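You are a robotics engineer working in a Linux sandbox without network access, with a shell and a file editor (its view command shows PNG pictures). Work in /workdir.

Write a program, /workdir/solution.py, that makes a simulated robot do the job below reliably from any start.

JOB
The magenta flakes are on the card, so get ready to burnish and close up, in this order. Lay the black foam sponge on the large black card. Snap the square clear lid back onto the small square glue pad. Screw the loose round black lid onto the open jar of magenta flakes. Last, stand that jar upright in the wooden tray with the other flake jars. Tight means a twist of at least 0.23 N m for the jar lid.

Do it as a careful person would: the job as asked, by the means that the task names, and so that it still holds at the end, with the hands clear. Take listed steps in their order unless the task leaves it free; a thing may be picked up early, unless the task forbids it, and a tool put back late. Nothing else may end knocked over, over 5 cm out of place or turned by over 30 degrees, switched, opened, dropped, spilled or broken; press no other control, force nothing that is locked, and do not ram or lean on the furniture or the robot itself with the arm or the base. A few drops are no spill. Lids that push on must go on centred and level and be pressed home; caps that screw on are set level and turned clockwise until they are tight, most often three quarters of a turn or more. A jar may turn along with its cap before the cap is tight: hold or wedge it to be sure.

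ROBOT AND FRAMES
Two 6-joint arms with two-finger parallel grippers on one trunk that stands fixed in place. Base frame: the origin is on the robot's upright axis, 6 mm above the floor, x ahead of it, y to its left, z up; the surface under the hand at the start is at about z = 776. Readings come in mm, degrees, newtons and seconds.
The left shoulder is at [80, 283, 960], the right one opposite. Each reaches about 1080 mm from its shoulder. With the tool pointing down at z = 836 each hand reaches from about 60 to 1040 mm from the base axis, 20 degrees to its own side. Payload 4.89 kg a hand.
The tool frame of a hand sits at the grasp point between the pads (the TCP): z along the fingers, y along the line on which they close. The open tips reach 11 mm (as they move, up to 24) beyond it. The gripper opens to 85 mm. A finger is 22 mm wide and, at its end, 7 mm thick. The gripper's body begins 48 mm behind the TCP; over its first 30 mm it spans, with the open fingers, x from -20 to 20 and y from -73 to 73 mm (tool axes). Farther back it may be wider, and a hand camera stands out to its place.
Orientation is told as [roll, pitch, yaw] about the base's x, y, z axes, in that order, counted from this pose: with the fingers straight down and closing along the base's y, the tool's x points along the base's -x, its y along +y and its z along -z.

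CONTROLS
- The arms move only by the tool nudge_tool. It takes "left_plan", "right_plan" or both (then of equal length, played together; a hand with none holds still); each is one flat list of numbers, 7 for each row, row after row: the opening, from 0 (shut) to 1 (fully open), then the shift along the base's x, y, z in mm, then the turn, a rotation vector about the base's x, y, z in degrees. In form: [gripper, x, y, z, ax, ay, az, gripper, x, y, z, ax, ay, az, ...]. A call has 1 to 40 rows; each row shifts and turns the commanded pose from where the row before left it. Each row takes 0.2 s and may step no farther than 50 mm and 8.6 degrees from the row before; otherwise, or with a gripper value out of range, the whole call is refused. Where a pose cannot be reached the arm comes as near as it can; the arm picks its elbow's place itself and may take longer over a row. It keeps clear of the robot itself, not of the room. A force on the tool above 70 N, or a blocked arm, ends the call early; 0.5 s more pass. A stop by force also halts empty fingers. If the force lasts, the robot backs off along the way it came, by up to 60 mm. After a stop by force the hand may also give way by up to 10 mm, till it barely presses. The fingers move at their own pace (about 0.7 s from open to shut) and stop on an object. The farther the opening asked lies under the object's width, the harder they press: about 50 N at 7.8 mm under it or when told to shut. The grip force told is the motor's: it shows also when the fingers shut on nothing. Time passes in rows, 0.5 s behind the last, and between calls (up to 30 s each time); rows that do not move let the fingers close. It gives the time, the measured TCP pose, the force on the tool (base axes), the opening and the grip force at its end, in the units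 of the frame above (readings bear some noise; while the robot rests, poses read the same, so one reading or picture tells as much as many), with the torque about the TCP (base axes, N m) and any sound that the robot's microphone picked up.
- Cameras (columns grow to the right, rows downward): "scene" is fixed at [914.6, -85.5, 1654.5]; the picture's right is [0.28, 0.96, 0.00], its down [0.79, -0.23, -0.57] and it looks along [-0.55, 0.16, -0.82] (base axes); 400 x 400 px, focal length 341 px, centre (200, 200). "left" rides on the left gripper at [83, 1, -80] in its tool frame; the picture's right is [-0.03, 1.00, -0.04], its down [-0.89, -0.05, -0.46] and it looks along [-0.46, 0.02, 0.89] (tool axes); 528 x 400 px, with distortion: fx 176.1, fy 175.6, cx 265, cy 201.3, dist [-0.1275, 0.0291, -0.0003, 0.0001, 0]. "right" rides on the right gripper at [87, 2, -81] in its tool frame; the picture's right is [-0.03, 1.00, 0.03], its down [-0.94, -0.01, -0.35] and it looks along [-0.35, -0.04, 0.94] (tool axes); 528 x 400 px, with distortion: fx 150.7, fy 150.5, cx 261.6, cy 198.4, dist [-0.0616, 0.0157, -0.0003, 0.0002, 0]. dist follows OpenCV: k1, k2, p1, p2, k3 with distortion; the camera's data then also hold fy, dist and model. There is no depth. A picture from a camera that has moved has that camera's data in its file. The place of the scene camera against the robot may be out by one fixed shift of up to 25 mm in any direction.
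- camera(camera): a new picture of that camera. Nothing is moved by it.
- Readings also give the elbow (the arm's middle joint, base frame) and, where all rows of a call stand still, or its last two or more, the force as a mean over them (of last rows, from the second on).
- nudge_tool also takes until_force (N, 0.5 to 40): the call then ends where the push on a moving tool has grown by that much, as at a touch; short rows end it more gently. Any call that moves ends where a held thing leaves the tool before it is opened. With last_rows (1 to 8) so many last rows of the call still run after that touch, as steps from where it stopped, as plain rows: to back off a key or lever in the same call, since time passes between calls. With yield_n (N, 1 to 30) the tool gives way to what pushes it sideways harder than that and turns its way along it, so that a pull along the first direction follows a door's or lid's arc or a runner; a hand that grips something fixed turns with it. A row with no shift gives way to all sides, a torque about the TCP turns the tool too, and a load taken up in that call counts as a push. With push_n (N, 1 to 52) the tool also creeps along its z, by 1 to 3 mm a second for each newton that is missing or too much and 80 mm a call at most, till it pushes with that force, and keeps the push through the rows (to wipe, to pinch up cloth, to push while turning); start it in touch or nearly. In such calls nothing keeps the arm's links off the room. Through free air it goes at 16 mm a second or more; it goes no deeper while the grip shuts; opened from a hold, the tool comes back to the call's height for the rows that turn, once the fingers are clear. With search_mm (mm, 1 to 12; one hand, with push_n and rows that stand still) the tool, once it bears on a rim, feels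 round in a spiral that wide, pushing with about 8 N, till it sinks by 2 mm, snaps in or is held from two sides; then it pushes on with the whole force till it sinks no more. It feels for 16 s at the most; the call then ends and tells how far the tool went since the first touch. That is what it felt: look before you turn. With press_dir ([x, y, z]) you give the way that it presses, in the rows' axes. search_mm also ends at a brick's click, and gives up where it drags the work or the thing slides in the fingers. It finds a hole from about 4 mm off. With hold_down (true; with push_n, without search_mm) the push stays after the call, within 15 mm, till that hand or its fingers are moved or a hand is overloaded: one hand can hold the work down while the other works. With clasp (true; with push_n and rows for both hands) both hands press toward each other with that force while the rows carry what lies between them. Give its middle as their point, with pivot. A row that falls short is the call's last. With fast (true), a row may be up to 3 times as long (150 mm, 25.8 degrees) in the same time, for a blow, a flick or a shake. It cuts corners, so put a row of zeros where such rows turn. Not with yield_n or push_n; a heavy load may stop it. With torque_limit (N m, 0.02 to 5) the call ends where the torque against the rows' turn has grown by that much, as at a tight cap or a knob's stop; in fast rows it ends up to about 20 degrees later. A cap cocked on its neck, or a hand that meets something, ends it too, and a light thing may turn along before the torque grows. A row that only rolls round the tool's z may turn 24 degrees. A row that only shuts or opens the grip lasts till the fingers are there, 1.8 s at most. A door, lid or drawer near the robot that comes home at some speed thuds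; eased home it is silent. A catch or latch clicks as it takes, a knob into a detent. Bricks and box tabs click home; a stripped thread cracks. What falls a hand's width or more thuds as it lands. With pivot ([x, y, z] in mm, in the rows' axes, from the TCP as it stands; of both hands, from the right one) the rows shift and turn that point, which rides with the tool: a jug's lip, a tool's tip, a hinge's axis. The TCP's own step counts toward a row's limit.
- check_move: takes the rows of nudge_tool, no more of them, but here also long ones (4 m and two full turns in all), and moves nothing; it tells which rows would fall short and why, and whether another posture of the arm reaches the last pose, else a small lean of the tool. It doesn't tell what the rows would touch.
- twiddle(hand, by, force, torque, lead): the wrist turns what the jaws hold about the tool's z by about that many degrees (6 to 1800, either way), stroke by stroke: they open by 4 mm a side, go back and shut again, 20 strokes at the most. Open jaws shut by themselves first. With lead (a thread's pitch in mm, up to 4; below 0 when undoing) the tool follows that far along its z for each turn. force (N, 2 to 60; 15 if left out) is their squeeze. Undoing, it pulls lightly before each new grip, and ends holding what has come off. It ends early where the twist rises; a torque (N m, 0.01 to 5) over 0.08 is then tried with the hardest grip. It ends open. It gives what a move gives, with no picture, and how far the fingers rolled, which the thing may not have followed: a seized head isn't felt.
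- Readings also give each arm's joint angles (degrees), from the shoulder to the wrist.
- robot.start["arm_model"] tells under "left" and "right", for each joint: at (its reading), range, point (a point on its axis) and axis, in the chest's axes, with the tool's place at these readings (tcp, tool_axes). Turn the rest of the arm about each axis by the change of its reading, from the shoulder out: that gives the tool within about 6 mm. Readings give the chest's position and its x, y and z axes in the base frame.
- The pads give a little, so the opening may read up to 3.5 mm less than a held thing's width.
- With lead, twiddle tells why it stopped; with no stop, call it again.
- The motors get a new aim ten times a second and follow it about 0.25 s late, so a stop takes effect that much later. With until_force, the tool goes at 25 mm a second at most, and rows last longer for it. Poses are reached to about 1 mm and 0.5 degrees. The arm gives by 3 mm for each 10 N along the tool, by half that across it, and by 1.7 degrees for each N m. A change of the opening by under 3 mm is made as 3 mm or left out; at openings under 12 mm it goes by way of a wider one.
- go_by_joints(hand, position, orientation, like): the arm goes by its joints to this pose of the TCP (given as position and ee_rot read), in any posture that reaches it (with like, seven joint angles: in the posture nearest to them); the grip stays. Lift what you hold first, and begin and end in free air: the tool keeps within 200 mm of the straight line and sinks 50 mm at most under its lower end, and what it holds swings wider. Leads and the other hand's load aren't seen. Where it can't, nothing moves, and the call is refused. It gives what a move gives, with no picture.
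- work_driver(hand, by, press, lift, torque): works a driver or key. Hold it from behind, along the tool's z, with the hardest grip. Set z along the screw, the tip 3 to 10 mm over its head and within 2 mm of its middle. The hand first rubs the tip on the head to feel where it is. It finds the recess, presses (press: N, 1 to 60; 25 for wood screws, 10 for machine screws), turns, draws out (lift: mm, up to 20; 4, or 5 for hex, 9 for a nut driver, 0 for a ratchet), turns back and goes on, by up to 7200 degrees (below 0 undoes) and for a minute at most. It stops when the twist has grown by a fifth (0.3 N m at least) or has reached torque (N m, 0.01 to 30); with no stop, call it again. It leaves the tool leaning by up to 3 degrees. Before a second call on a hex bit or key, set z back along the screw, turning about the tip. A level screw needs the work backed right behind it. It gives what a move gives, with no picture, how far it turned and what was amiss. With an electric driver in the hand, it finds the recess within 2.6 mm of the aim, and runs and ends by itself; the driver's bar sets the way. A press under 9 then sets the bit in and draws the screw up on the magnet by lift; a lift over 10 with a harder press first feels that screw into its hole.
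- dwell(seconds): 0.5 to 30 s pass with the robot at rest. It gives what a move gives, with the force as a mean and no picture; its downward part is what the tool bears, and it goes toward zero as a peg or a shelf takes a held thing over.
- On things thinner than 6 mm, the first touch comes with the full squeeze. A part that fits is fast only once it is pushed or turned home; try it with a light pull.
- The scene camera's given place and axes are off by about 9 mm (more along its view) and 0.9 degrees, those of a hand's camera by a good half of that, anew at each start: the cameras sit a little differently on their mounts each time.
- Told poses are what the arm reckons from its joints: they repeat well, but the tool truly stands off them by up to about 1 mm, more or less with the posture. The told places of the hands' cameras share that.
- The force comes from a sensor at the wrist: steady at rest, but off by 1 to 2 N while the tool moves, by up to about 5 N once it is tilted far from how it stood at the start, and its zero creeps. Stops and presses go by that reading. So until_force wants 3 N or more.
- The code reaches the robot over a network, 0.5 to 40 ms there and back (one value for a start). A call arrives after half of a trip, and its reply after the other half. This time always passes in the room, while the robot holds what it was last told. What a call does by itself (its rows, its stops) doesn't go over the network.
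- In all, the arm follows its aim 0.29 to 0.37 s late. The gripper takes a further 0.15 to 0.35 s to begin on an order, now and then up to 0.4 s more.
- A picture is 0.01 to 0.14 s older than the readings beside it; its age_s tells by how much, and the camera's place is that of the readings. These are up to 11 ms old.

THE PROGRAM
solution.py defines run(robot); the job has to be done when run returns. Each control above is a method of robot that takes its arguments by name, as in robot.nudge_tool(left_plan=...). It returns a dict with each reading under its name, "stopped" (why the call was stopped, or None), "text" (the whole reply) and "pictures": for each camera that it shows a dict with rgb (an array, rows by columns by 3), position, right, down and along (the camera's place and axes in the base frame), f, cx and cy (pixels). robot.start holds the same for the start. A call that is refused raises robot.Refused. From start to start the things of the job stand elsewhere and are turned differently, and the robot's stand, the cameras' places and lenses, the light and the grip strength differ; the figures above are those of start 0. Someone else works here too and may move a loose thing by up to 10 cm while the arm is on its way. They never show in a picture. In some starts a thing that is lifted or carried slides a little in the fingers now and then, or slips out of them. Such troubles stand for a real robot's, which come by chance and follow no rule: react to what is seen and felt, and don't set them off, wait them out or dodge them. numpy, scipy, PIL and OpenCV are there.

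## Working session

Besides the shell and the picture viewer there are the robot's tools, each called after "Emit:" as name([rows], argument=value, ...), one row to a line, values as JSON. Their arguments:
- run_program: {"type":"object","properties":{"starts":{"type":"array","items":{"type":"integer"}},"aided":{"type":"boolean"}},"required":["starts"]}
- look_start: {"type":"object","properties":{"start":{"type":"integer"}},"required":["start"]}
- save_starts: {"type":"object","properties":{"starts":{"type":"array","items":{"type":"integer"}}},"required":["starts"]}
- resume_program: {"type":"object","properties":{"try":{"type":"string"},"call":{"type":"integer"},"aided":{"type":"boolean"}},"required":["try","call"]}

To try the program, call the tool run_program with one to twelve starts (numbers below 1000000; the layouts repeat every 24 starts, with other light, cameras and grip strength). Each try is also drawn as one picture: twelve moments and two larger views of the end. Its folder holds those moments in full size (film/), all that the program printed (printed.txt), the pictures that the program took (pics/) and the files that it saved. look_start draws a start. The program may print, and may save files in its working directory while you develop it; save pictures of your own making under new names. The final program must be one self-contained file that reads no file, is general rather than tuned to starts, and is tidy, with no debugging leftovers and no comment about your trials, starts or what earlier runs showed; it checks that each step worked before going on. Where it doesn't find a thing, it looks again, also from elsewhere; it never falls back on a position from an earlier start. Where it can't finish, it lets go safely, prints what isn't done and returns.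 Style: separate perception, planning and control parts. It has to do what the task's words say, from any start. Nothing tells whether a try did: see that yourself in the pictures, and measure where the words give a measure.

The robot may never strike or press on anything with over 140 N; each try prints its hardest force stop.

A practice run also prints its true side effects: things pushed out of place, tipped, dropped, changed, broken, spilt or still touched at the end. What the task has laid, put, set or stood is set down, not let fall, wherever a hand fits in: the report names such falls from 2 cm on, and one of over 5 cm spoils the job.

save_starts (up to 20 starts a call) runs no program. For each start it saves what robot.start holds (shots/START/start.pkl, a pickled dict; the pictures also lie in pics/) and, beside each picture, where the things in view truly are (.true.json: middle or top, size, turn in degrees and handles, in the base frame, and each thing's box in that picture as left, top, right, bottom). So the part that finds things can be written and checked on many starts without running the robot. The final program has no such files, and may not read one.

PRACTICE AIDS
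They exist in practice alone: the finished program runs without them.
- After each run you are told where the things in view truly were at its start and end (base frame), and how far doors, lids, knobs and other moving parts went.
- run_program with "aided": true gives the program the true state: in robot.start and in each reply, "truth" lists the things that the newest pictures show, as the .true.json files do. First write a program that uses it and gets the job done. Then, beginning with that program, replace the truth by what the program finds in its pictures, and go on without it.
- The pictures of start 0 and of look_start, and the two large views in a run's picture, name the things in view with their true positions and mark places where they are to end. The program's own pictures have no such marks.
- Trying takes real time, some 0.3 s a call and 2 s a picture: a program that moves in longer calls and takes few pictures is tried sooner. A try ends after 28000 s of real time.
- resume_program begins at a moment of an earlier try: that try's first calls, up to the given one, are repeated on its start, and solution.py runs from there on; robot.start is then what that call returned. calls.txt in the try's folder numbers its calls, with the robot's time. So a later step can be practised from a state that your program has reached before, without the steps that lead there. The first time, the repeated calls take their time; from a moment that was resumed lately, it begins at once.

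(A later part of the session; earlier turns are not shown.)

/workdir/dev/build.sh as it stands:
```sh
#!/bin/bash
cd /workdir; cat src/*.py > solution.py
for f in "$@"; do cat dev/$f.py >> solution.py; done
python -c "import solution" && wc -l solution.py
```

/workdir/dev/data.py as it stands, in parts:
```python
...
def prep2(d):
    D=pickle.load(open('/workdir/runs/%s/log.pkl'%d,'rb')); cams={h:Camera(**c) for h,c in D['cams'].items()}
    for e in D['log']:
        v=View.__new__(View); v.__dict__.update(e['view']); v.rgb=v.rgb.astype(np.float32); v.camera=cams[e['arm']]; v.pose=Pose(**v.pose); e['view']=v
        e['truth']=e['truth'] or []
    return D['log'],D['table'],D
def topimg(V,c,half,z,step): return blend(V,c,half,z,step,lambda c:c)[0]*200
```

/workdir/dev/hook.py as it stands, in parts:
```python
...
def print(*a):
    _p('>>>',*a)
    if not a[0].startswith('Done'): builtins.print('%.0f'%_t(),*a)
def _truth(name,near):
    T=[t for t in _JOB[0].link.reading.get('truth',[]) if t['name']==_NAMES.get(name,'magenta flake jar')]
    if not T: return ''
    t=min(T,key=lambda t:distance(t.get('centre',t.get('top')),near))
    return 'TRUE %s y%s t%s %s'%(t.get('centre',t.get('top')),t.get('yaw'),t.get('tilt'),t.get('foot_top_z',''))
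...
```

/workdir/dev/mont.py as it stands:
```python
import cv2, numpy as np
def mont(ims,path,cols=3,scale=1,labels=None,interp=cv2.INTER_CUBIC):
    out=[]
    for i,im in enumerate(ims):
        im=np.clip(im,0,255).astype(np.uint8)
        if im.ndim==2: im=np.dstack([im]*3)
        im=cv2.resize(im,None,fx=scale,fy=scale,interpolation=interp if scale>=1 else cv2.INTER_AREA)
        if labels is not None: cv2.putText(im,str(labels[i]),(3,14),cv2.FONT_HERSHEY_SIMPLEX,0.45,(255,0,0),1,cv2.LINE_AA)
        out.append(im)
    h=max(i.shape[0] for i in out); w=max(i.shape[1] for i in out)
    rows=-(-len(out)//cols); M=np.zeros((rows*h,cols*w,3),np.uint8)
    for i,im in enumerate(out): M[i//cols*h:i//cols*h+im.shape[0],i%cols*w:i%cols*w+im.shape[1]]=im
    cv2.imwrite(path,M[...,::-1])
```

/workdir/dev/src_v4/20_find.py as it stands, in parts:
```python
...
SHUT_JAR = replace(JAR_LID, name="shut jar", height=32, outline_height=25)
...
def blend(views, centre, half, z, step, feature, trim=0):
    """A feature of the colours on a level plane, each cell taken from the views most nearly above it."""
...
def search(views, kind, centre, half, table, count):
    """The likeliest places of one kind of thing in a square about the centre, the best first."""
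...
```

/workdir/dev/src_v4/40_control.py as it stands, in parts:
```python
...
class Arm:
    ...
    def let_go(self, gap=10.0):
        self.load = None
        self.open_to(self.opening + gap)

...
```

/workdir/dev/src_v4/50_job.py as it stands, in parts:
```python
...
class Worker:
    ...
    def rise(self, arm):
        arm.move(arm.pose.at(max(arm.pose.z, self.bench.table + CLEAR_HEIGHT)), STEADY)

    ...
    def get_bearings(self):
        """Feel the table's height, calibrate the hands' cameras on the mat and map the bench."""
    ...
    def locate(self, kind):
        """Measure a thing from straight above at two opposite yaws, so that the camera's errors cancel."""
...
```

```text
Tally of whole tries without aid. This solution.py: 12 on 12 start numbers, 0 of them crashed or cut off; 4 on a new layout (starts 20, 21, 22, 23), 8 on a layout that was run or shown before. Its other versions: 0 on 0 start numbers, 0 of them crashed or cut off. Layouts never run or shown: 0 of 24.
```

```bash
cd /workdir/runs/028_start20 && ls | head; ls pics | tail -30; sed -n '195,262p' calls.txt | cut -c1-260
```

```text
calls.txt
film
film.png
pics
printed.txt
solution.py
203_left.json
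203_left.png
207_left.json
207_left.png
210_left.json
210_left.png
236_left.json
236_left.png
238_left.json
238_left.png
260_left.json
260_left.png
262_left.json
262_left.png
286_left.json
286_left.png
288_left.json
288_left.png
314_left.json
314_left.png
316_left.json
316_left.png
342_left.json
342_left.png
344_left.json
344_left.png
369_left.json
369_left.png
372_left.json
372_left.png
195 327.9 s nudge_tool
196 329.3 s nudge_tool
197 330.7 s nudge_tool
198 330.7 s check_move
199 332.4 s nudge_tool
200 335.4 s nudge_tool
201 335.4 s camera
202 341.0 s nudge_tool
203 341.1 s camera
204 341.1 s check_move
205 342.9 s nudge_tool
206 347.0 s nudge_tool
207 348.2 s nudge_tool
208 349.4 s nudge_tool
209 350.6 s nudge_tool
210 353.7 s nudge_tool
211 354.9 s nudge_tool
212 356.4 s nudge_tool
213 360.2 s nudge_tool
214 361.4 s nudge_tool
215 366.4 s nudge_tool
216 367.7 s nudge_tool
217 369.9 s nudge_tool
218 371.1 s nudge_tool
219 372.5 s nudge_tool
220 372.6 s check_move
221 374.2 s nudge_tool
222 376.2 s nudge_tool
223 376.2 s camera
224 381.9 s nudge_tool
225 381.9 s camera
226 381.9 s check_move
227 384.0 s nudge_tool
228 387.6 s nudge_tool
229 388.8 s nudge_tool
230 390.0 s nudge_tool
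231 391.2 s nudge_tool
232 394.3 s nudge_tool
233 395.5 s nudge_tool
234 397.1 s nudge_tool
235 401.1 s nudge_tool
236 402.4 s nudge_tool
237 407.4 s nudge_tool
238 408.7 s nudge_tool
239 409.9 s nudge_tool
240 411.1 s nudge_tool
241 413.3 s nudge_tool
242 414.7 s nudge_tool
243 416.2 s nudge_tool
244 416.2 s check_move
245 417.6 s nudge_tool
246 419.6 s nudge_tool
247 419.7 s camera
248 425.3 s nudge_tool
249 425.3 s camera
250 425.4 s check_move
251 427.2 s nudge_tool
252 431.2 s nudge_tool
253 432.5 s nudge_tool
254 433.7 s nudge_tool
255 434.9 s nudge_tool
256 438.1 s nudge_tool
257 439.4 s nudge_tool
258 440.8 s nudge_tool
259 444.6 s nudge_tool
260 445.8 s nudge_tool
261 447.0 s nudge_tool
262 448.2 s nudge_tool
```

```bash
cd /workdir/runs && grep -h -B0 "take .* shut jar" 026_*/debug.txt 027_*/debug.txt | awk '{print $0}' | cut -c1-200 | head -8; for f in 026_* 027_*; do echo $f $(grep -E "locate +shut jar|take .* shut jar" $f/debug.txt | sed -E 's/.*( s[01]\.[0-9]+ q[0-9.]+).*/\1/; s/.*( w[0-9.]+ sq[0-9.]+).*/\1/' | tr '\n' ' '); done
```

```text
 362.5 take left shut jar 773.29 -> None | P([365.5 172.6 817.7] 91.0 [-0.2 -0.4]) F[ 0.4 -0.7 -0.2] tw-0.02 w41.9 sq72.4  
--
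 387.8 take left shut jar 773.29 -> None | P([365.7 172.5 816.1] -59.0 [0.5 0.1]) F[1.  0.2 2.5] tw0.01 w41.6 sq71.2  
--
 493.0 take left shut jar 773.26 -> None | P([439.   -6.4 815.4] -21.4 [ 5. 14.]) F[-0.2 -0.7 -0.3] tw0.01 w41.9 sq71.3  
--
 359.9 take left shut jar 785.29 -> None | P([374.9  68.5 830. ] 78.3 [0.2 0.1]) F[ 0.2 -0.2  0.3] tw-0.00 w42.2 sq34.5  TRUE [375.0, 69.0, 799.0] y-110.0 t0 [786.0, 813.0]
--
026_start48 s1.020 q0.96 w41.9 sq72.4 w41.6 sq71.2 s1.002 q0.97 w41.9 sq71.3
026_start49 s1.023 q0.96 w42.2 sq34.5 w41.5 sq35.3 s1.003 q0.97 w42.2 sq34.7
026_start50 s1.014 q0.95 w42.0 sq59.2 w42.0 sq57.9 s0.997 q0.96 w42.0 sq58.3
026_start51 s1.014 q0.96 w42.0 sq46.8 w42.0 sq46.2
026_start52 s1.004 q0.96 w42.0 sq74.4 w41.7 sq73.2 s0.987 q0.97 w41.7 sq73.7
026_start53 s1.002 q0.96 w41.5 sq88.0 w42.0 sq86.6 s0.988 q0.97 w42.0 sq88.5
026_start54 s1.021 q0.94 w41.9 sq45.6 w41.9 sq45.5 s1.003 q0.97 w41.6 sq45.9
026_start55 s1.024 q0.96 w42.0 sq72.1 w42.0 sq72.5 s1.002 q0.96 w42.0 sq72.7
026_start56 s1.001 q0.95 w41.6 sq51.5 w42.0 sq49.1 s0.986 q0.96 w42.0 sq49.8
026_start57 s1.018 q0.96 w42.0 sq61.3 w41.6 sq63.2 s1.000 q0.95 w41.6 sq62.5
026_start58 s1.011 q0.96 w41.4 sq90.0 w42.2 sq87.3 s0.993 q0.97 w42.2 sq85.3
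026_start59 s1.013 q0.94 w42.0 sq45.8 w41.7 sq44.5 s0.995 q0.96 w41.7 sq44.9
027_start51 s1.016 q0.96 w42.0 sq46.1 w42.0 sq45.5 s0.995 q0.96 w42.0 sq45.5
027_start60 s1.024 q0.96 w41.9 sq89.7 w41.9 sq88.3 s1.003 q0.96 w41.5 sq88.9
027_start61 s0.999 q0.96 w41.9 sq57.7 w41.9 sq56.7 s0.990 q0.96 w41.6 sq56.6
027_start62 s1.011 q0.95 w41.6 sq33.2 w41.6 sq34.0 s0.997 q0.96 w42.0 sq34.4
027_start63 s1.026 q0.94 w42.0 sq76.4 w42.0 sq77.5 s1.004 q0.97 w42.0 sq77.7
027_start64 s1.022 q0.95 w42.2 sq46.7 w41.4 sq45.5 s1.002 q0.96 w42.2 sq46.7
027_start65 s1.010 q0.97 w41.7 sq52.9 w41.7 sq53.3 s0.992 q0.96 w42.0 sq53.0
027_start66 s0.999 q0.96 w41.6 sq51.1 w41.9 sq51.2 s0.981 q0.97 w41.9 sq51.2
027_start67 s1.000 q0.96 w41.6 sq42.6 w42.0 sq42.0 s0.980 q0.97 w42.0 sq42.8
027_start75 s1.010 q0.96 w42.0 sq64.1 w42.0 sq64.2 s0.988 q0.96 w42.0 sq65.5
```

```bash
cd /workdir && ls dev/*.py && cat dev/t_take.py && cat dev/data.py | head -60
```

```text
dev/base.py
dev/data.py
dev/exp0.py
dev/exp1.py
dev/hook.py
dev/mont.py
dev/slip.py
dev/sol.py
dev/sub.py
dev/t_a.py
dev/t_b.py
dev/t_c.py
dev/t_cal.py
dev/t_cams.py
dev/t_cand.py
dev/t_f.py
dev/t_g.py
dev/t_h.py
dev/t_i.py
dev/t_l.py
dev/t_m.py
dev/t_moves.py
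dev/t_s.py
dev/t_take.py
dev/t_tall.py
dev/t_tray.py
dev/t_tray2.py
dev/t_v.py
dev/t_w.py
dev/t_x.py
dev/t_y.py
import re,glob,sys,numpy as np
for run in sys.argv[1:]:
  for kind in('clear lid','black lid'):
    o=[];m=[]
    for f in sorted(glob.glob('/workdir/runs/%s_*/debug.txt'%run)):
        last=None
        for l in open(f):
            if 'locate  '+kind in l and 'TRUE' in l: last=np.array(eval(re.search(r'TRUE (\[.*?\])',l)[1]))
            if re.search('take \w+ '+kind,l) and 'TRUE' in l and ' t0 ' in l:
                p=np.array(re.search(r'P\(\[(.*?)\]',l)[1].split(),float); t=np.array(eval(re.search(r'TRUE (\[.*?\])',l)[1]))
                o.append(round(float(np.linalg.norm((p-t)[:2])),1)); m.append(round(float(np.linalg.norm((last-t)[:2])),1) if last is not None else None)
    print(run,kind,o,m)
import sys,glob,pickle,os,time
sys.path.insert(0,'/workdir/dev')
from mont import mont
import numpy as np
np.set_printoptions(precision=2,suppress=True,linewidth=170)
src=''.join(open(f).read() for f in sorted(glob.glob('/workdir/src/*.py')))
open('/workdir/dev/sol.py','w').write(src)
from sol import *
import sol
RUNS={int(d.split('start')[1]):d for d in sorted(glob.glob('/workdir/runs/009_*')+glob.glob('/workdir/runs/010_*'))}
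def load(s): return pickle.load(open(RUNS[s]+'/log.pkl','rb'))
def truth(L,upto=None):
    T={}
    z=[t for e in L for t in e['truth'] if t['name']=='mini stamp pad'][0]['foot_top_z'][0]
    for i,e in enumerate(L):
        for t in e['truth']:
            n=t['name']
            if n=='wooden jar tray': t=dict(t,centre=t.get('top',t.get('centre'))); n='tray'
            if 'centre' not in t: continue
            if n=='jar lid' and t['foot_top_z'][0]>z+8: continue
            if upto is None or i<=upto or n not in T: T[n]=t
    T['z']=z
    return T
CAL=pickle.load(open('/workdir/dev/cal.pkl','rb'))
NAMES={'large black card':CARD,'tray':TRAY,'burnishing sponge':SPONGE,'mini stamp pad':GLUE_PAD,'pad lid':PAD_LID,'jar lid':JAR_LID,'magenta flake jar':OPEN_JAR}
def prep(s):
    L=load(s)
    for e in L: e['truth']=e['state']['truth']
    z=truth(L)['z']; cams={h:Camera(np.array(CAL[s,h][0])) for h in('left','right')}
    for e in L:
        h=e['cam']; st=e['state']
        if h!='scene':
            turn=Rotation.from_euler('xyz',st[h+'_ee_rot'],degrees=True).as_matrix()
            sw=np.cross(UP,turn[:,2]); si=np.linalg.norm(sw)+1e-12; lean=sw/si*np.degrees(np.arctan2(si,turn[2,2]))
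            e['view']=View(e['pic'],cams[h],Pose(np.array(st[h+'_position']),bearing(turned(lean,-1)@turn[:,0]),lean),st[h+'_width'])
    for h in cams: cams[h].white=white_level([e['view'] for e in L if e['cam']==h and e['tag']=='survey'],z)
    return L,z
def prep2(d):
    D=pickle.load(open('/workdir/runs/%s/log.pkl'%d,'rb')); cams={h:Camera(**c) for h,c in D['cams'].items()}
    for e in D['log']:
        v=View.__new__(View); v.__dict__.update(e['view']); v.rgb=v.rgb.astype(np.float32); v.camera=cams[e['arm']]; v.pose=Pose(**v.pose); e['view']=v
        e['truth']=e['truth'] or []
    return D['log'],D['table'],D
def topimg(V,c,half,z,step): return blend(V,c,half,z,step,lambda c:c)[0]*200
```

```bash
cd /workdir && cat > dev/probe.py <<'E'


def _main(job):
    a=job.left
    builtins.print('opening',a.opening,'squeeze',a.squeeze,_f(a.pose))
    a.let_go(14); job.rise(a)
    job.get_bearings()
    t,_=job.locate(SHUT_JAR)
    builtins.print(_f(t),t.size,_truth('black lid',t.place),_truth('shut jar',t.place))
E
dev/build.sh hook probe
```

```text
1563 solution.py
```

Emit:
resume_program(try="028_start20", call=217, aided=true)

```text
start 20: the program ran to its end; ended at 556 s after 124 calls; force stops 0; side effects: none; picture: runs/029_start20/film.png
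truly, at the start (base frame, mm): burnishing sponge middle [826.0, 216.0, 797.0]; large black card middle [669.0, -67.0, 784.0], its own corners [[559.0, 74.0, 784.0], [564.0, -212.0, 784.0], [780.0, -208.0, 784.0], [775.0, 78.0, 784.0]], 100% lying open; mini stamp pad middle [384.0, 14.0, 789.0], turned 17.0 degrees; magenta flake jar middle [318.0, 79.0, 795.0], turned 114.0 degrees; wooden jar tray top [368.0, 423.0, 785.0], turned -40.0 degrees; paper sheet middle [692.0, -38.0, 783.0], its own corners [[579.0, 98.0, 783.0], [588.0, -181.0, 783.0], [804.0, -174.0, 783.0], [795.0, 105.0, 783.0]], 100% lying open; soft mop brush middle [593.0, 356.0, 789.0], turned -11.0 degrees; paper sheet middle [700.0, -39.0, 784.0], its own corners [[588.0, 97.0, 784.0], [597.0, -182.0, 784.0], [813.0, -175.0, 787.0], [804.0, 104.0, 784.0]], 100% lying open; heart stamp middle [679.0, 358.0, 806.0], turned -89.0 degrees; glue pen middle [617.0, -318.0, 790.0], turned -98.0 degrees; pen cap middle [665.0, -326.0, 790.0], turned -98.0 degrees; ring stamp middle [690.0, 286.0, 806.0], turned -38.0 degrees; star stamp middle [733.0, 411.0, 806.0], turned -57.0 degrees; jar lid middle [424.0, -63.0, 787.0], turned -94.0 degrees; jar lid middle [729.0, 473.0, 805.0], turned -128.0 degrees; jar lid middle [385.0, 444.0, 809.0], turned -57.0 degrees
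truly, at the end (base frame, mm): burnishing sponge middle [672.0, -65.0, 797.0]; large black card middle [669.0, -67.0, 784.0], its own corners [[559.0, 74.0, 784.0], [564.0, -212.0, 784.0], [780.0, -208.0, 784.0], [775.0, 78.0, 784.0]], 100% lying open; mini stamp pad middle [383.0, 14.0, 789.0], turned 17.0 degrees; wooden jar tray top [368.0, 423.0, 785.0], turned -40.0 degrees; jar lid middle [318.0, 79.0, 807.0], turned -93.0 degrees; pad lid middle [383.0, 14.0, 793.0], turned 17.0 degrees; card blank middle [604.0, -621.0, 782.0], its own corners [[530.0, -568.0, 782.0], [529.0, -673.0, 782.0], [677.0, -674.0, 782.0], [678.0, -569.0, 782.0]], 100% lying open; card blank middle [601.0, -751.0, 782.0], its own corners [[534.0, -689.0, 782.0], [520.0, -793.0, 782.0], [667.0, -813.0, 782.0], [681.0, -709.0, 782.0]], 100% lying open; glue pen middle [617.0, -318.0, 790.0], turned -98.0 degrees; card blank middle [597.0, -886.0, 782.0], its own corners [[525.0, -831.0, 782.0], [522.0, -936.0, 782.0], [670.0, -941.0, 782.0], [673.0, -836.0, 782.0]], 100% lying open; jar lid middle [311.0, 436.0, 809.0], turned -7.0 degrees; wooden jar tray middle [368.0, 423.0, 790.0], turned -40.0 degrees; pen cap middle [665.0, -326.0, 790.0], turned -98.0 degrees; jar lid middle [385.0, 444.0, 809.0], turned -57.0 degrees
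truly, parts that move: window box lid turns from 0 (shut) to 170 (open) degrees: -0 at the start, -0 to -0 on the way, -0 at the end; box dust tab turns from 95 (shut) to 0 (open) degrees: 0 at the start, 0 to 0 on the way, 0 at the end; box flap turns from 0 (shut) to 150 (open) degrees: 88 at the start, 88 to 88 on the way, 88 at the end; dial turns from 0 (shut) to 355 (open) degrees: 0 at the start, 0 to 0 on the way, 0 at the end; kitchen scale tare button slides from 0 (shut) to 2 (open) mm: -0 at the start, -0 to -0 on the way, -0 at the end
opening 41.4 squeeze 54.8 P([317.6  79.5 825.5] 75.5 [0. 0.])
<shut jar [317.7  79.7] y1.8 s1.023 q0.95> [43. 43.] TRUE [318.0, 79.0, 807.0] y-93.0 t0 [801.0, 812.0]
```

```bash
cd /workdir && dev/build.sh >/dev/null; grep -v "^ *[0-9.]* *play left [0-9]* {}  " runs/027_start63/debug.txt | cut -c1-230 | head -120
```

```text
  40.6 candidates  V16 black card [640.00,0.00] 530.00 -> [<black card [605.6   7.6] y93.5 s1.000 q0.91>] 
  55.0   play right 36 {'until_force': 4.0} stopped in row 23  | P([ 539.7 -104.7  807. ] 19.5 [0.3 0.1]) F[-0.1 -0.5  1.5] tw0.00 w20.1 sq0.2  
  55.0 touch  right P([ 539.3 -104.6    0. ] 19.8 [0. 0.]) 45 -> 6.13 
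  74.2 calibrate Camera(mount=array([-3.2,  0.8, -7.7, -0.2,  0.6,  0. ]), white=array([234.9, 215. , 202.7], dtype=float32)) V4 [ 539.3 -104.6] 782.13 -> 0.81 
  96.2   play left 36 {'until_force': 4.0} stopped in row 22  | P([526.  111.7 807.8] -19.5 [ 0.1 -0. ]) F[-0.1  0.5  1.2] tw0.01 w19.6 sq0.0  
  96.2 touch  left P([526.2 111.    0. ] -19.6 [0. 0.]) 45 -> 6.94 
 115.2 calibrate Camera(mount=array([-1.4,  5.8, -1.1, -0.4,  0.1, -0.3]), white=array([254.5, 254.5, 252.8], dtype=float32)) V4 [526.2 111. ] 782.94 -> 0.81 
 115.2 candidates  V16 black card [640.00,0.00] 530.00 -> [<black card [605.6   1.6] y93.5 s1.000 q0.91>] 
 115.2 candidates  V16 wooden tray [640.00,0.00] 530.00 -> [<wooden tray [335.3 361.4] y163.6 s1.000 q0.67>] 
 115.2 candidates  V16 black lid [640.00,0.00] 530.00 -> [<black lid [362.5   5. ] y0.0 s1.000 q0.96>] 
 115.2 candidates  V16 open jar [640.00,0.00] 530.00 -> [<open jar [243. 213.] y0.0 s1.000 q0.94>] 
 115.2 candidates  V16 glue pad [640.00,0.00] 530.00 -> [<glue pad [ 370.  -297.5] y25.7 s1.000 q0.72>] 
 115.2 candidates  V16 sponge [640.00,0.00] 530.00 -> [<sponge [762.8 287.8] y116.5 s1.000 q0.83>,<sponge [522.8 427.8] y95.3 s1.000 q0.62>] 
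 115.2 candidates  V16 clear lid [640.00,0.00] 530.00 -> [<clear lid [ 356. -228.] y0.0 s1.000 q3.10>,<clear lid [280. 210.] y0.0 s1.000 q1.59>,<clear lid [428. 304.] y0.0 s1.000 q1.45>] 
 115.2 >>> Done: look over the bench.
 143.6 search V2 [762.8 287.8] -> [<sponge [760.7 290.7] y127.1 s1.000 q0.92>]
 143.6 locate  sponge -> [<sponge [761.8 289.1] y-57.4 s1.050 q0.92>,V2] TRUE [762.0, 290.0, 796.0] yNone tNone 
 143.6 lies_on_card V2 <sponge [761.8 289.1] y-57.4 s1.050 q0.92> 779.54 -> False 
 155.6   play left 36 {'until_force': 4.0} stopped in row 17  | P([762.4 290.  823.2] -57.5 [0.  0.1]) F[-0.2  0.2  0.7] tw0.01 w34.3 sq0.0  
 155.6 touch  left P([761.8 289.1   0. ] -57.4 [-0. -0.]) 45 -> 19.89 
 162.1 take left sponge 783.54 -> None | P([762.6 290.  824.7] -56.9 [0.1 0.1]) F[-0.3  0.2 -0.3] tw0.03 w8.8 sq2.7  TRUE [763.0, 290.0, 796.0] yNone tNone 
 162.1 way   [762.6 290.  824.7] [605.6   1.6  25. ] sponge -> [[684.1 145.8],814.54] 
 174.8   play left 8 {'until_force': 3.0}  | P([606.3   1.3 825. ] -57.0 [0.1 0.1]) F[-0.1  0.8 -0.1] tw0.02 w8.8 sq2.5  TRUE [607.0, 2.0, 796.0] yNone tNone 
 189.9 search V2 [606.3   1.3] -> [<sponge [604.1  -0.8] y127.1 s1.000 q0.75>]
 189.9 spot_near V2 <sponge [606.3   1.3] y-57.0 s1.000 q0.00> 779.54 -> <sponge [604.1  -0.8] y127.1 s1.000 q0.75> 
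 189.9 lies_on_card V2 <sponge [604.1  -0.8] y127.1 s1.000 q0.75> 779.54 -> True 
 189.9 >>> Done: lay the sponge on the card.
 205.1 search V2 [ 370.  -297.5] -> [<glue pad [ 371.  -297.9] y25.7 s1.000 q0.93>]
 205.1 locate  glue pad -> [<glue pad [ 370.6 -297.8] y22.9 s0.985 q0.93>,V2] TRUE [371.0, -298.0, 787.0] y-67.0 t0 [780.0, 795.0]
 213.5 search V2 [ 356. -228.] -> [<clear lid [ 357.7 -229.3] y33.2 s1.000 q0.73>]
 213.5 locate  clear lid -> [<clear lid [ 357.7 -229.7] y33.8 s1.000 q0.73>,V2] TRUE [358.0, -230.0, 786.0] y-56.0 t0 [780.0, 792.0]
 225.4   play right 33 {'until_force': 4.0} stopped in row 23  | P([ 358.3 -229.4  800.9] 33.7 [0.1 0.1]) F[0.6 0.  0.2] tw0.02 w48.5 sq0.0  
 225.4 touch  right P([ 357.7 -229.7  799.5] 33.8 [0. 0.]) 40 -> -0.35 
 230.8 take right clear lid 779.18 -> None | P([ 357.8 -229.6  806.4] 33.7 [0.1 0.1]) F[ 0.3 -0.3 -0.4] tw-0.00 w34.9 sq38.4  TRUE [357.0, -230.0, 786.0] y-56.0 t0 [780.0, 792.0]
 230.8 way   [ 357.8 -229.6  806.4] [ 370.6 -297.8  823.2] clear lid -> [[ 364.2 -263.7],801.54] 
 232.4   play right 2 {}  | P([ 357.6 -229.6  828. ] 33.7 [0.1 0.1]) F[ 0.8 -0.2 -0.6] tw-0.01 w34.9 sq38.5  TRUE [357.0, -230.0, 808.0] y-56.0 t0 [802.0, 814.0]
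 233.9   play right 2 {}  | P([ 363.9 -263.7  829.1] 28.4 [-0.2  0.1]) F[0.5 0.1 0.4] tw0.01 w34.9 sq39.1  TRUE [363.0, -264.0, 809.0] y-62.0 t0 [803.0, 815.0]
 235.4   play right 2 {}  | P([ 370.6 -298.3  829. ] 23.1 [0.1 0.1]) F[ 0.3  0.3 -0.3] tw-0.00 w34.9 sq38.5  TRUE [370.0, -298.0, 809.0] y-67.0 t0 [802.0, 815.0]
 236.7   play right 1 {}  | P([ 370.6 -297.1  828.9] 22.6 [ 0.  -0.3]) F[ 0.3 -0.2 -0.2] tw-0.00 w34.9 sq39.3  TRUE [370.0, -297.0, 809.0] y-67.0 t0 [802.0, 815.0]
 238.0   play right 1 {}  | P([ 370.6 -298.1  828. ] 23.1 [0.1 0.1]) F[ 0.4 -0.1  0.3] tw-0.01 w34.9 sq38.7  TRUE [370.0, -298.0, 808.0] y-67.0 t0 [801.0, 814.0]
 240.6   play right 15 {'until_force': 4.0} stopped in row 10  | P([ 370.8 -298.2  813.1] 23.1 [0.1 0.1]) F[ 0.3 -0.6  0.9] tw0.01 w34.9 sq39.3  TRUE [371.0, -298.0, 793.0] y-67.0 t0 [787.0, 799.0]
 240.6 lower_load  right -> 6.35 
 254.4 search V2 [ 370.6 -297.8] -> [<covered glue pad [ 370.1 -298.3] y25.7 s1.000 q0.87>]
 254.4 locate  covered glue pad -> [<covered glue pad [ 370.6 -298.1] y23.1 s0.979 q0.87>,V2] TRUE [371.0, -298.0, 787.0] y-67.0 t0 [780.0, 795.0]
 267.0   play right 32 {'until_force': 4.0} stopped in row 13  | P([ 371.2 -297.6  823.1] 23.1 [-0.2 -0.2]) F[ 0.2 -0.4  1.1] tw-0.00 w0.0 sq70.2  
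 267.0 touch  right P([ 370.6 -298.1  799.5] 23.1 [0. 0.]) 38.70 -> 18.70 
 268.3   play right 1 {'push_n': 38}  | P([ 371.3 -297.6  821.5] 23.1 [-0.3 -0.3]) F[ 4.1  1.2 14.8] tw0.00 w0.0 sq69.7 snap 
 273.4 >>> Done: snap the clear lid onto the glue pad.
 288.5 search V2 [243. 213.] -> [<open jar [243.5 213.5] y0.0 s1.000 q0.96>]
 288.5 locate  open jar -> [<open jar [243.2 213. ] y3.0 s0.993 q0.96>,V2] TRUE [244.0, 213.0, 793.0] y140.0 t0 [780.0, 807.0]
 297.6 search V2 [362.5   5. ] -> [<black lid [365.   5.] y0.0 s1.000 q0.97>]
 297.6 locate  black lid -> [<black lid [363.3   5.5] y4.7 s1.010 q0.97>,V2] TRUE [364.0, 6.0, 785.0] y-93.0 t0 [780.0, 791.0]
 311.3   play left 33 {'until_force': 4.0} stopped in row 22  | P([363.2   5.2 799.9] -40.1 [0.1 0.2]) F[ 0.2 -0.2  0.8] tw0.03 w56.4 sq0.6  
 311.3 touch  left P([363.3   5.5 799.5] -40.3 [0. 0.]) 40 -> 0.19 
 315.0 take left black lid 779.73 -> None | P([363.1   5.3 804.5] -40.1 [-0.1 -0.2]) F[ 0.6  0.2 -0.4] tw0.03 w41.7 sq76.2  TRUE [364.0, 6.0, 785.0] y-93.0 t0 [780.0, 791.0]
 315.0 way   [363.1   5.3 804.5] [243.2 213.  822.3] black lid -> [[281. 160.],813.54] 
 326.4   play left 21 {'until_force': 4.0} stopped in row 10  | P([243.3 213.4 824.4] -12.0 [-0.4  0.1]) F[-0.4  0.4  0. ] tw0.03 w41.7 sq76.7  TRUE [244.0, 214.0, 806.0] y-65.0 t0 [800.0, 811.0]
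 326.4 lower_load  left -> 20.09 
 339.2 search V2 [243.2 213. ] -> [<shut jar [245.7 213. ] y0.0 s1.000 q0.94>]
 339.2 locate  shut jar -> [<shut jar [243.1 213.5] y5.1 s1.026 q0.94>,V2] 
 352.2   play left 39 {'until_force': 4.0} stopped in row 13  | P([242.9 213.5 834.9] -25.2 [-0.1  0.5]) F[ 0.1 -0.1  0.6] tw0.03 w24.5 sq0.0  
 352.2 touch  left P([243.1 213.5 799.5] -24.9 [0. 0.]) 51.00 -> 30.65 
 368.1   play left 33 {'until_force': 4.0} stopped in row 22  | P([243.9 213.4 799.6] 90.9 [-0.1  0.1]) F[-0.5  0.5  0.4] tw0.02 w57.6 sq0.2  
 368.1 touch  left P([243.1 213.5   0. ] 90.7 [0. 0.]) 40 -> 0.18 
 374.3 take left shut jar 779.72 -> None | P([243.1 214.1 824.6] 90.9 [-0.2 -0.3]) F[-0.3  0.2 -0.2] tw-0.00 w42.0 sq76.4  
 375.6   play left 1 {'push_n': 25}  | P([244.1 213.6 824.5] 90.9 [-0.2 -0.5]) F[-3.   3.5 24.9] tw-0.01 w42.0 sq76.6  
 379.1   play left 12 {'push_n': 25, 'torque_limit': 0.25}  | P([243.8 212.7 823.2] -129.2 [-0.2 -0.1]) F[-2.6 -0.6 24.3] tw0.05 w42.0 sq76.2  
 395.4   play left 1 {'push_n': 25}  | P([243.8 213.  823.3] 90.8 [0.1 0.1]) F[-3.4  0.3 24.1] tw0.04 w42.0 sq78.1  
 398.1   play left 8 {'push_n': 25, 'torque_limit': 0.25}  | P([244.7 212.4 822.6] -58.9 [-0.2 -0.3]) F[-0.8  0.8 26.7] tw0.13 w42.0 sq77.4  
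 400.1 take left shut jar 779.72 -> None | P([243.1 213.3 822.8] -59.0 [-0.1  0. ]) F[0.  0.4 2.8] tw0.01 w42.0 sq77.5  
 400.1 way   [243.1 213.3 822.8] [434.    1.   22.7] shut jar -> [[281. 160.],818.54] 
 425.9   play right 11 {'until_force': 6.0}  | P([433.6 -10.  836.3] -90.4 [59.7  0.1]) F[-1.4  0.   1.7] tw0.04 w62.7 sq0.1  
 444.9 >>> The jar's lid is turned to 0.38 N m.
 456.6 way   [434.4   0.2 861.4] [434.    1.1  22.7] shut jar -> [[434.2   0.6],818.54] 
 465.7   play left 24 {'until_force': 4.0} stopped in row 23  | P([434.3   0.3 822.9] -59.0 [-0.1  0. ]) F[-0.4  0.7  0.8] tw0.03 w41.7 sq77.2  
 465.7 lower_load  left -> 0.28 
 468.7 >>> Done: screw the black lid onto the jar.
 480.3 search V2 [335.3 361.4] -> [<wooden tray [338.7 361.7] y163.6 s1.000 q0.79>]
 480.3 locate  wooden tray -> [<wooden tray [336.6 360.4] y-15.9 s1.020 q0.79>,V2] TRUE [338.0, 361.0, 784.0] y164.0 tNone 
 480.3 search V2 [336.6 360.4] -> [<shut jar [362.4 318.7] y0.0 s1.000 q0.22>]
 480.3 holds_shut_jar V2 <wooden tray [336.6 360.4] y-15.9 s1.020 q0.79> 779.54 -> False 
 480.3 tray_pose  <wooden tray [336.6 360.4] y-15.9 s1.020 q0.79> A963 779.54 -> [P([301.4 383.7 804.5] -23.5 [4.  9.2]),37.88] 
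 491.9 search V2 [434.3   0.2] -> [<shut jar [434.3   0.2] y0.0 s1.000 q0.97>]
 491.9 locate  shut jar -> [<shut jar [433.9  -0.6] y5.8 s1.004 q0.97>,V2] 
 504.0   play left 33 {'until_force': 4.0} stopped in row 21  | P([437.2  -2.  801.5] -23.7 [4.  9.4]) F[-0.6  0.6  0.7] tw0.04 w56.4 sq0.3  
 504.0 touch  left P([433.9  -0.6   0. ] -23.5 [4.  9.2]) 40 -> 0.20 
 510.2 take left shut jar 779.74 -> None | P([437.4  -1.6 823. ] -23.7 [4.  9.4]) F[-0.6  1.   0.2] tw0.00 w42.0 sq77.7  
 510.2 way   [437.4  -1.6 823. ] [305.  382.2 826.9] shut jar -> [[383. 235.],818.54] 
 525.5   play left 24 {'until_force': 4.0} stopped in row 20  | P([304.8 382.5 826.7] -23.2 [3.8 8.9]) F[-0.6  1.1  0.7] tw0.02 w42.0 sq77.0  
 525.5 lower_load  left -> 3.90 
 540.8 search V2 [336.6 360.4] -> [<wooden tray [339.9 360.7] y163.6 s1.000 q0.81>]
 540.8 locate  wooden tray -> [<wooden tray [337.4 360.2] y-15.8 s1.014 q0.81>,V2] TRUE [338.0, 361.0, 784.0] y164.0 tNone 
 540.8 search V2 [337.4 360.2] -> [<shut jar [298.2 383.5] y0.0 s1.000 q0.93>]
 540.8 holds_shut_jar V2 <wooden tray [337.4 360.2] y-15.8 s1.014 q0.81> 779.54 -> True 
 540.8 >>> Done: stand the jar in the tray.
 545.6 >>> The job is done.
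 545.6 table 779.5 pictures 46 real 1121
```

```bash
cd /workdir/dev && cat > t_margin.py <<'E'
import re,glob,sys,numpy as np,collections
S=collections.defaultdict(list)
files=[f for r in sys.argv[1:] for f in sorted(glob.glob('/workdir/runs/%s_*/debug.txt'%r))]
W={'clear lid':34.5,'black lid':42,'shut jar':42}
for f in files:
    tag=f.split('/')[-2]; last=None; held=None; took=False
    for l in open(f):
        if 'Trouble' in l: break
        def add(k,v): S[k].append((float(v),tag))
        if m:=re.search(r'calibrate .* -> ([\d.-]+)',l): add('calib >0.35',m[1])
        if m:=re.search(r'candidates  V16 (.*?) \[640.*?-> \[(.*)\]',l):
            q=re.findall(r'q([\d.]+)',m[2]); add('cand1 '+m[1],q[0] if q else 0); add('cand2 '+m[1],q[1] if len(q)>1 else 0)
        if m:=re.search(r'locate  (.*?) -> .* s([\d.]+) q([\d.]+)',l):
            add('loc q '+m[1],m[3]); add('loc s '+m[1],m[2]); last=(m[1],float(m[2])); took=False; nt=0
        if m:=re.search(r'touch .* ([\d.]+) -> ([\d.-]+)',l):
            if last: add('touch %s %s'%(last[0],m[1]),m[2])
        if m:=re.search(r'take \w+ (.*?) [\d.]+ ->.* w([\d.]+) sq([\d.]+)',l):
            held=m[1]
            if m[1] in W and not took: add('open-width '+m[1],float(m[2])-W[m[1]]*last[1])
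            took=True
            add('sq '+m[1],m[3]); sq0=float(m[3])
        if held=='sponge' and (m:=re.search(r'play left.* w([\d.]+) sq([\d.]+) +TRUE',l)): add('sponge sq ratio',float(m[2])/sq0)
        if m:=re.search(r'lower_load .* -> ([\d.-]+)',l): add('lower '+held,m[1])
        if m:=re.search(r'spot_near .*-> <.* q([\d.]+)',l): add('spot',m[1])
        if m:=re.search(r'tray_pose .*,([\d.]+)\]',l): add('room',m[1])
        if m:=re.search(r'search .*<shut jar .* q([\d.]+)',l): q=m[1]
        if m:=re.search(r'holds_shut_jar .*-> (\w+)',l): add('holds '+m[1],q)
print(len(files))
for k in sorted(S):
    v=sorted(S[k]); a=np.array([x for x,_ in v])
    print('%-34s n%3d  min %7.3f (%s) mean %7.3f sd %6.3f max %7.3f (%s)'%(k,len(a),a[0],v[0][1].replace('start',''),a.mean(),a.std(),a[-1],v[-1][1].replace('start','')))
E
ls -d ../runs/0{1,2}*/ | sed 's/_.*//' | uniq -c | tr '\n' ' '; python t_margin.py 018 019 020 021 022 023 026 027
```

```text
      8 ../runs/010       4 ../runs/012       1 ../runs/013       1 ../runs/014       1 ../runs/015       1 ../runs/016       1 ../runs/017       8 ../runs/018       1 ../runs/019       1 ../runs/020      12 ../runs/021       8 ../runs/022       6 ../runs/023       1 ../runs/024       1 ../runs/025      12 ../runs/026      10 ../runs/027      12 ../runs/028       1 ../runs/029 56
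calib >0.35                        n112  min   0.520 (021_3) mean   0.725 sd  0.081 max   0.870 (026_57)
cand1 black card                   n113  min   0.000 (018_3) mean   0.909 sd  0.088 max   0.950 (026_59)
cand1 black lid                    n 56  min   0.830 (021_19) mean   0.961 sd  0.021 max   0.980 (021_18)
cand1 clear lid                    n 57  min   1.970 (018_3) mean   2.759 sd  0.336 max   3.290 (027_66)
cand1 glue pad                     n 56  min   0.660 (018_0) mean   0.783 sd  0.083 max   0.940 (022_25)
cand1 open jar                     n 56  min   0.810 (026_51) mean   0.920 sd  0.035 max   0.970 (023_31)
cand1 sponge                       n 56  min   0.680 (026_54) mean   0.831 sd  0.059 max   0.940 (026_56)
cand1 wooden tray                  n 56  min   0.490 (026_51) mean   0.703 sd  0.093 max   0.870 (021_17)
cand2 black card                   n113  min   0.000 (018_0) mean   0.009 sd  0.064 max   0.500 (018_2)
cand2 black lid                    n 56  min   0.000 (018_0) mean   0.229 sd  0.290 max   0.750 (021_8)
cand2 clear lid                    n 57  min   0.000 (027_60) mean   1.633 sd  0.380 max   2.430 (018_2)
cand2 glue pad                     n 56  min   0.000 (018_0) mean   0.029 sd  0.104 max   0.470 (018_6)
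cand2 open jar                     n 56  min   0.000 (018_3) mean   0.243 sd  0.252 max   0.640 (021_19)
cand2 sponge                       n 56  min   0.000 (018_3) mean   0.484 sd  0.256 max   0.740 (021_18)
cand2 wooden tray                  n 56  min   0.000 (018_0) mean   0.113 sd  0.188 max   0.520 (018_1)
holds False                        n 34  min   0.030 (026_56) mean   0.214 sd  0.150 max   0.600 (026_59)
holds True                         n 34  min   0.790 (021_14) mean   0.911 sd  0.046 max   0.970 (021_18)
loc q black lid                    n 29  min   0.960 (021_10) mean   0.968 sd  0.005 max   0.980 (026_53)
loc q clear lid                    n 38  min   0.480 (027_61) mean   0.665 sd  0.081 max   0.810 (026_53)
loc q covered glue pad             n 30  min   0.840 (027_75) mean   0.886 sd  0.023 max   0.940 (027_67)
loc q glue pad                     n 38  min   0.870 (026_52) mean   0.918 sd  0.020 max   0.960 (021_14)
loc q left black lid               n  8  min   0.960 (018_15) mean   0.968 sd  0.004 max   0.970 (018_6)
loc q left open jar                n  8  min   0.950 (018_15) mean   0.964 sd  0.009 max   0.970 (018_4)
loc q left shut jar                n  5  min   0.960 (018_0) mean   0.962 sd  0.004 max   0.970 (018_2)
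loc q left sponge                  n 16  min   0.700 (018_15) mean   0.860 sd  0.083 max   0.950 (018_2)
loc q left wooden tray             n 10  min   0.700 (018_6) mean   0.808 sd  0.049 max   0.870 (018_0)
loc q open jar                     n 29  min   0.950 (027_61) mean   0.966 sd  0.008 max   0.980 (026_52)
loc q right clear lid              n  8  min   0.430 (018_0) mean   0.664 sd  0.104 max   0.780 (018_15)
loc q right glue pad               n  8  min   0.900 (018_2) mean   0.916 sd  0.015 max   0.940 (018_4)
loc q shut jar                     n 58  min   0.940 (021_10) mean   0.959 sd  0.008 max   0.970 (027_67)
loc q sponge                       n 48  min   0.890 (021_8) mean   0.930 sd  0.012 max   0.950 (026_49)
loc q wooden tray                  n 58  min   0.520 (027_51) mean   0.812 sd  0.079 max   0.890 (026_53)
loc s black lid                    n 29  min   0.973 (021_11) mean   0.996 sd  0.009 max   1.010 (027_63)
loc s clear lid                    n 38  min   0.997 (021_19) mean   1.005 sd  0.005 max   1.016 (021_13)
loc s covered glue pad             n 30  min   0.979 (027_63) mean   0.989 sd  0.005 max   1.002 (026_52)
loc s glue pad                     n 38  min   0.985 (027_63) mean   0.993 sd  0.004 max   1.002 (021_13)
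loc s left black lid               n  8  min   0.988 (018_1) mean   0.995 sd  0.007 max   1.005 (018_15)
loc s left open jar                n  8  min   0.965 (018_3) mean   0.976 sd  0.010 max   0.997 (018_4)
loc s left shut jar                n  5  min   0.982 (018_1) mean   0.989 sd  0.007 max   1.002 (018_2)
loc s left sponge                  n 16  min   1.019 (018_1) mean   1.048 sd  0.017 max   1.076 (018_4)
loc s left wooden tray             n 10  min   0.990 (018_6) mean   0.996 sd  0.003 max   1.001 (018_2)
loc s open jar                     n 29  min   0.966 (027_61) mean   0.982 sd  0.009 max   0.995 (026_58)
loc s right clear lid              n  8  min   0.993 (018_16) mean   1.002 sd  0.006 max   1.011 (018_0)
loc s right glue pad               n  8  min   0.986 (018_2) mean   0.994 sd  0.005 max   1.001 (018_3)
loc s shut jar                     n 58  min   0.973 (021_11) mean   1.002 sd  0.013 max   1.026 (027_63)
loc s sponge                       n 48  min   1.011 (021_11) mean   1.037 sd  0.021 max   1.135 (021_8)
loc s wooden tray                  n 58  min   0.990 (027_75) mean   1.003 sd  0.008 max   1.035 (026_48)
lower black lid                    n 37  min  14.190 (018_3) mean  21.327 sd  3.328 max  27.380 (027_67)
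lower clear lid                    n 37  min   5.450 (018_6) mean   7.164 sd  0.946 max   9.370 (018_3)
lower shut jar                     n 68  min  -0.780 (027_66) mean   2.012 sd  1.981 max   4.630 (018_1)
open-width black lid               n 37  min  -0.720 (027_63) mean   0.033 sd  0.406 max   1.334 (021_11)
open-width clear lid               n 46  min  -0.314 (023_37) mean   0.174 sd  0.196 max   0.662 (027_75)
open-width shut jar                n 63  min  -1.108 (027_60) mean  -0.168 sd  0.554 max   1.334 (021_11)
room                               n 34  min  36.610 (026_50) mean  37.163 sd  0.455 max  38.910 (026_48)
sponge sq ratio                    n251  min   0.586 (027_75) mean   1.001 sd  0.193 max   1.938 (026_55)
spot                               n 28  min   0.630 (026_59) mean   0.788 sd  0.071 max   0.890 (027_67)
sq black lid                       n 37  min  33.800 (027_62) mean  62.519 sd 18.218 max  94.000 (018_1)
sq clear lid                       n 46  min  18.000 (018_4) mean  36.224 sd 10.508 max  72.100 (018_2)
sq shut jar                        n102  min  33.200 (027_62) mean  63.093 sd 18.099 max  93.700 (018_1)
sq sponge                          n 56  min   1.100 (026_56) mean   3.557 sd  1.875 max   8.300 (021_12)
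touch black lid 39.00              n  8  min  -0.840 (021_11) mean  -0.179 sd  0.362 max   0.400 (021_19)
touch black lid 40                 n 21  min  -0.500 (027_66) mean  -0.061 sd  0.255 max   0.520 (026_48)
touch clear lid 39.00              n 10  min  -0.410 (021_19) mean  -0.012 sd  0.252 max   0.400 (021_17)
touch clear lid 40                 n 34  min  -0.350 (027_63) mean   2.017 sd  4.523 max  12.040 (023_39)
touch covered glue pad 38.70       n 30  min  14.300 (021_13) mean  18.340 sd  0.881 max  19.220 (027_65)
touch left black lid 39.00         n  8  min  -0.270 (018_15) mean   0.027 sd  0.193 max   0.290 (018_4)
touch left shut jar 39.00          n  5  min  -0.490 (018_16) mean   0.018 sd  0.293 max   0.330 (018_1)
touch left sponge 45               n  8  min  18.840 (018_16) mean  19.359 sd  0.322 max  19.790 (018_1)
touch right clear lid 39.00        n 16  min  -0.550 (018_6) mean   8.962 sd  9.230 max  19.030 (018_3)
touch shut jar 39.00               n 16  min  -0.580 (021_11) mean   0.012 sd  0.511 max   1.780 (021_10)
touch shut jar 40                  n 42  min  -0.610 (027_65) mean   0.067 sd  0.583 max   2.450 (026_58)
touch shut jar 51.00               n 29  min  30.050 (021_11) mean  30.657 sd  0.267 max  31.240 (026_52)
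touch sponge 45                    n 48  min  17.260 (021_12) mean  19.322 sd  0.469 max  20.160 (026_52)
```

```bash
cd /workdir/dev && cat mont.py && cat t_tray.py && grep -h "locate  wooden tray" ../runs/02[1-7]_*/debug.txt | sed -E 's/.*<wooden tray (\[.*\]) y.* q([0-9.]+)>.*/\2 \1/' | sort | head -12; grep -E "sponge|play left" ../runs/026_start56/debug.txt | sed -n '4,22p' | cut -c1-200; grep -h "take left sponge" ../runs/02[1-7]_*/debug.txt | sed -E 's/.* (w[0-9.]+) sq([0-9.]+).*/\2/' | sort -n | tr '\n' ' '
```

```text
import cv2, numpy as np
def mont(ims,path,cols=3,scale=1,labels=None,interp=cv2.INTER_CUBIC):
    out=[]
    for i,im in enumerate(ims):
        im=np.clip(im,0,255).astype(np.uint8)
        if im.ndim==2: im=np.dstack([im]*3)
        im=cv2.resize(im,None,fx=scale,fy=scale,interpolation=interp if scale>=1 else cv2.INTER_AREA)
        if labels is not None: cv2.putText(im,str(labels[i]),(3,14),cv2.FONT_HERSHEY_SIMPLEX,0.45,(255,0,0),1,cv2.LINE_AA)
        out.append(im)
    h=max(i.shape[0] for i in out); w=max(i.shape[1] for i in out)
    rows=-(-len(out)//cols); M=np.zeros((rows*h,cols*w,3),np.uint8)
    for i,im in enumerate(out): M[i//cols*h:i//cols*h+im.shape[0],i%cols*w:i%cols*w+im.shape[1]]=im
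    cv2.imwrite(path,M[...,::-1])
from data import *
from multiprocessing import Pool
def one(d):
    L,z,D=prep2(d); T=[t for e in L for t in e['truth'] if t['name']=='wooden jar tray'][0]
    C=[t for e in L for t in e['truth'] if t['name']=='large black card'][0]; cx=C.get('centre',C.get('top'))[0]
    c=np.array(T.get('centre',T.get('top'))[:2]); out=d+' '
    near=[e['view'] for e in L if 'stand_jar_in_tray' in e['by']][:2]
    for V,half in(([e['view'] for e in L[:16]],0),(near,70)):
        if not V: continue
        for k in (replace(TRAY,may_overhang=False),TRAY):
            S,Y,P=sol._match(V,k,k.shades[0],c if half else BENCH_CENTRE,half or BENCH_HALF,z)
            ok=(np.linalg.norm(P-c,axis=-1)<13)[None]&(np.abs(wrap(Y-T['yaw'],180))<12)[:,None,None]
            zone=((P[...,0]>215)&(P[...,0]<cx))[None]
            out+=' %.2f/%.2f'%(S[ok].max(),S[~ok&zone].max())
        out+=' |'
    if near:
        t=fit(near,search(near,TRAY,c,35,z,1)[0],z); out+=' %s %.1f %.3f'%(t.place-c,wrap(t.yaw-T['yaw'],180),t.scale)
    return out
if __name__=='__main__':
    ds=[os.path.basename(d) for p in sys.argv[1:] for d in sorted(glob.glob('/workdir/runs/%s*'%p))]
    for o in Pool(2).imap(one,ds): print(o,flush=True)
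0.52 [282.8 139.3]
0.54 [285.1 141. ]
0.58 [285.1 140.7]
0.59 [282.6 139.6]
0.59 [285.  140.7]
0.68 [285.2 140.7]
0.68 [424.3 368.9]
0.74 [281.1 133.8]
0.75 [424.1 369. ]
0.77 [281.1 133.7]
0.77 [338.5 360.6]
0.78 [281.2 134. ]
 140.2 locate  sponge -> [<sponge [968.7 105. ] y-58.2 s1.123 q0.91>,V2] TRUE [969.0, 105.0, 795.0] yNone tNone 
 140.2 lies_on_card V2 <sponge [968.7 105. ] y-58.2 s1.123 q0.91> 778.32 -> False 
 151.0   play left 36 {'until_force': 4.0} stopped in row 14  | P([963.3 113.3 824.1] -57.9 [-21.1 -13.1]) F[-0.9  0.1  0.9] tw0.03 w33.6 sq0.5  
 157.0 take left sponge 782.32 -> None | P([963.4 113.3 826.5] -57.9 [-21.5 -13.1]) F[ 0.1  0.7 -0.1] tw0.02 w5.7 sq1.1  TRUE [968.0, 104.0, 794.0] yNone tNone 
 157.0 way   [963.4 113.3 826.5] [ 804.1 -163.3   22.6] sponge -> [[653. 118.],813.32] 
 158.5   play left 2 {}  | P([963.3 113.  857.4] -57.9 [-21.6 -13.1]) F[-0.3  0.9 -0.2] tw0.01 w8.8 sq1.0  TRUE [968.0, 104.0, 824.0] yNone tNone 
 162.8   play left 16 {}  | P([652.8 118.7 857.2] -57.9 [-21.6 -13.1]) F[-0.3  1.  -0.4] tw-0.00 w8.8 sq1.0  TRUE [657.0, 110.0, 824.0] yNone tNone 
 167.2   play left 17 {}  | P([ 803.9 -163.5  857.2] -57.9 [-21.6 -13.1]) F[-0.3  1.2 -0.9] tw0.03 w8.8 sq1.3  TRUE [808.0, -172.0, 824.0] yNone tNone 
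 169.8   play left 8 {'until_force': 3.0}  | P([ 803.9 -164.   826.4] -57.9 [-21.6 -13.1]) F[-0.6  0.9  0. ] tw0.03 w8.8 sq1.1  TRUE [809.0, -173.0, 794.0] yNone tNone 
 184.9 search V2 [ 809.5 -173.2] -> [<sponge [ 799.8 -167.8] y105.9 s1.000 q0.75>]
 184.9 spot_near V2 <sponge [ 809.5 -173.2] y-57.9 s1.000 q0.00> 778.32 -> <sponge [ 799.8 -167.8] y105.9 s1.000 q0.75> 
 184.9 lies_on_card V2 <sponge [ 799.8 -167.8] y105.9 s1.000 q0.75> 778.32 -> True 
 184.9 >>> Done: lay the sponge on the card.
 312.1   play left 33 {'until_force': 4.0} stopped in row 23  | P([ 562.6 -165.7  798.5] -39.4 [-0.1 -0. ]) F[-0.4  0.7  0.9] tw-0.02 w56.1 sq0.4  
 318.9   play left 2 {}  | P([ 562.3 -165.4  836.9] -38.9 [-0.2  0. ]) F[-0.8  0.6  0.7] tw-0.04 w41.6 sq50.0  TRUE [562.0, -166.0, 818.0] y-95.0 t0 [813.0, 824.0]
 323.3   play left 16 {}  | P([581.1 141.4 837. ] -25.7 [0.2 0.2]) F[-0.5  0.8  0.7] tw-0.03 w41.6 sq49.7  TRUE [581.0, 141.0, 818.0] y-82.0 t0 [813.0, 824.0]
 325.1   play left 4 {}  | P([590.2 202.8 835.9] -11.9 [ 0.1 -0.3]) F[-0.8  0.   0.8] tw-0.02 w41.6 sq49.5  TRUE [590.0, 203.0, 817.0] y-68.0 t0 [812.0, 823.0]
 326.4   play left 1 {}  | P([590.3 202.8 836.8] -12.4 [-0.1  0.3]) F[-0.6  0.8  0. ] tw-0.04 w41.6 sq49.3  TRUE [590.0, 202.0, 818.0] y-68.0 t0 [813.0, 824.0]
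 327.6   play left 1 {}  | P([590.9 202.3 836.9] -11.9 [ 0.1 -0.3]) F[-0.4  0.2  0. ] tw-0.03 w41.6 sq49.6  TRUE [591.0, 202.0, 818.0] y-68.0 t0 [813.0, 824.0]
1.1 1.2 1.5 1.6 1.7 1.9 1.9 2.0 2.0 2.0 2.0 2.0 2.2 2.3 2.3 2.3 2.4 2.5 2.5 2.5 2.6 2.6 2.7 2.7 2.7 2.8 2.8 2.9 2.9 3.0 4.5 4.7 4.9 4.9 5.0 5.0 5.3 5.3 5.4 5.5 5.6 5.7 5.7 5.8 6.4 6.5 6.5 6.6 7.1 7.4 7.6 8.0 8.3 
```

```bash
cd /workdir/dev && cat > t_tv.py <<'E'
from data import *
ims=[];lab=[]
for d in ['027_start51','027_start75','026_start59','021_start14']:
    L,z,D=prep2(d); T=[t for e in L for t in e['truth'] if t['name']=='wooden jar tray'][0]
    c=np.array(T.get('centre',T.get('top'))[:2])
    near=[e['view'] for e in L if 'stand_jar_in_tray' in e['by']]
    ims+=[topimg(near[:2],c,120,z+15,0.75),blend(near[:2],c,120,z+15,0.75,is_wood)[0][...,0]*255,topimg(near[:2],c,120,z+30,0.75),topimg(near[-2:],c,120,z+30,0.75)]
    lab+=[d]*4
mont(ims,'/tmp/tv.png',cols=4,labels=lab)
E
python t_tv.py; grep -n "" ../runs/026_start56/calls.txt | awk '$2>150 && $2<160'
```

```text
88:88 151.0 s nudge_tool
89:89 152.2 s nudge_tool
90:90 153.5 s nudge_tool
91:91 154.7 s nudge_tool
92:92 157.0 s nudge_tool
93:93 158.5 s nudge_tool
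```

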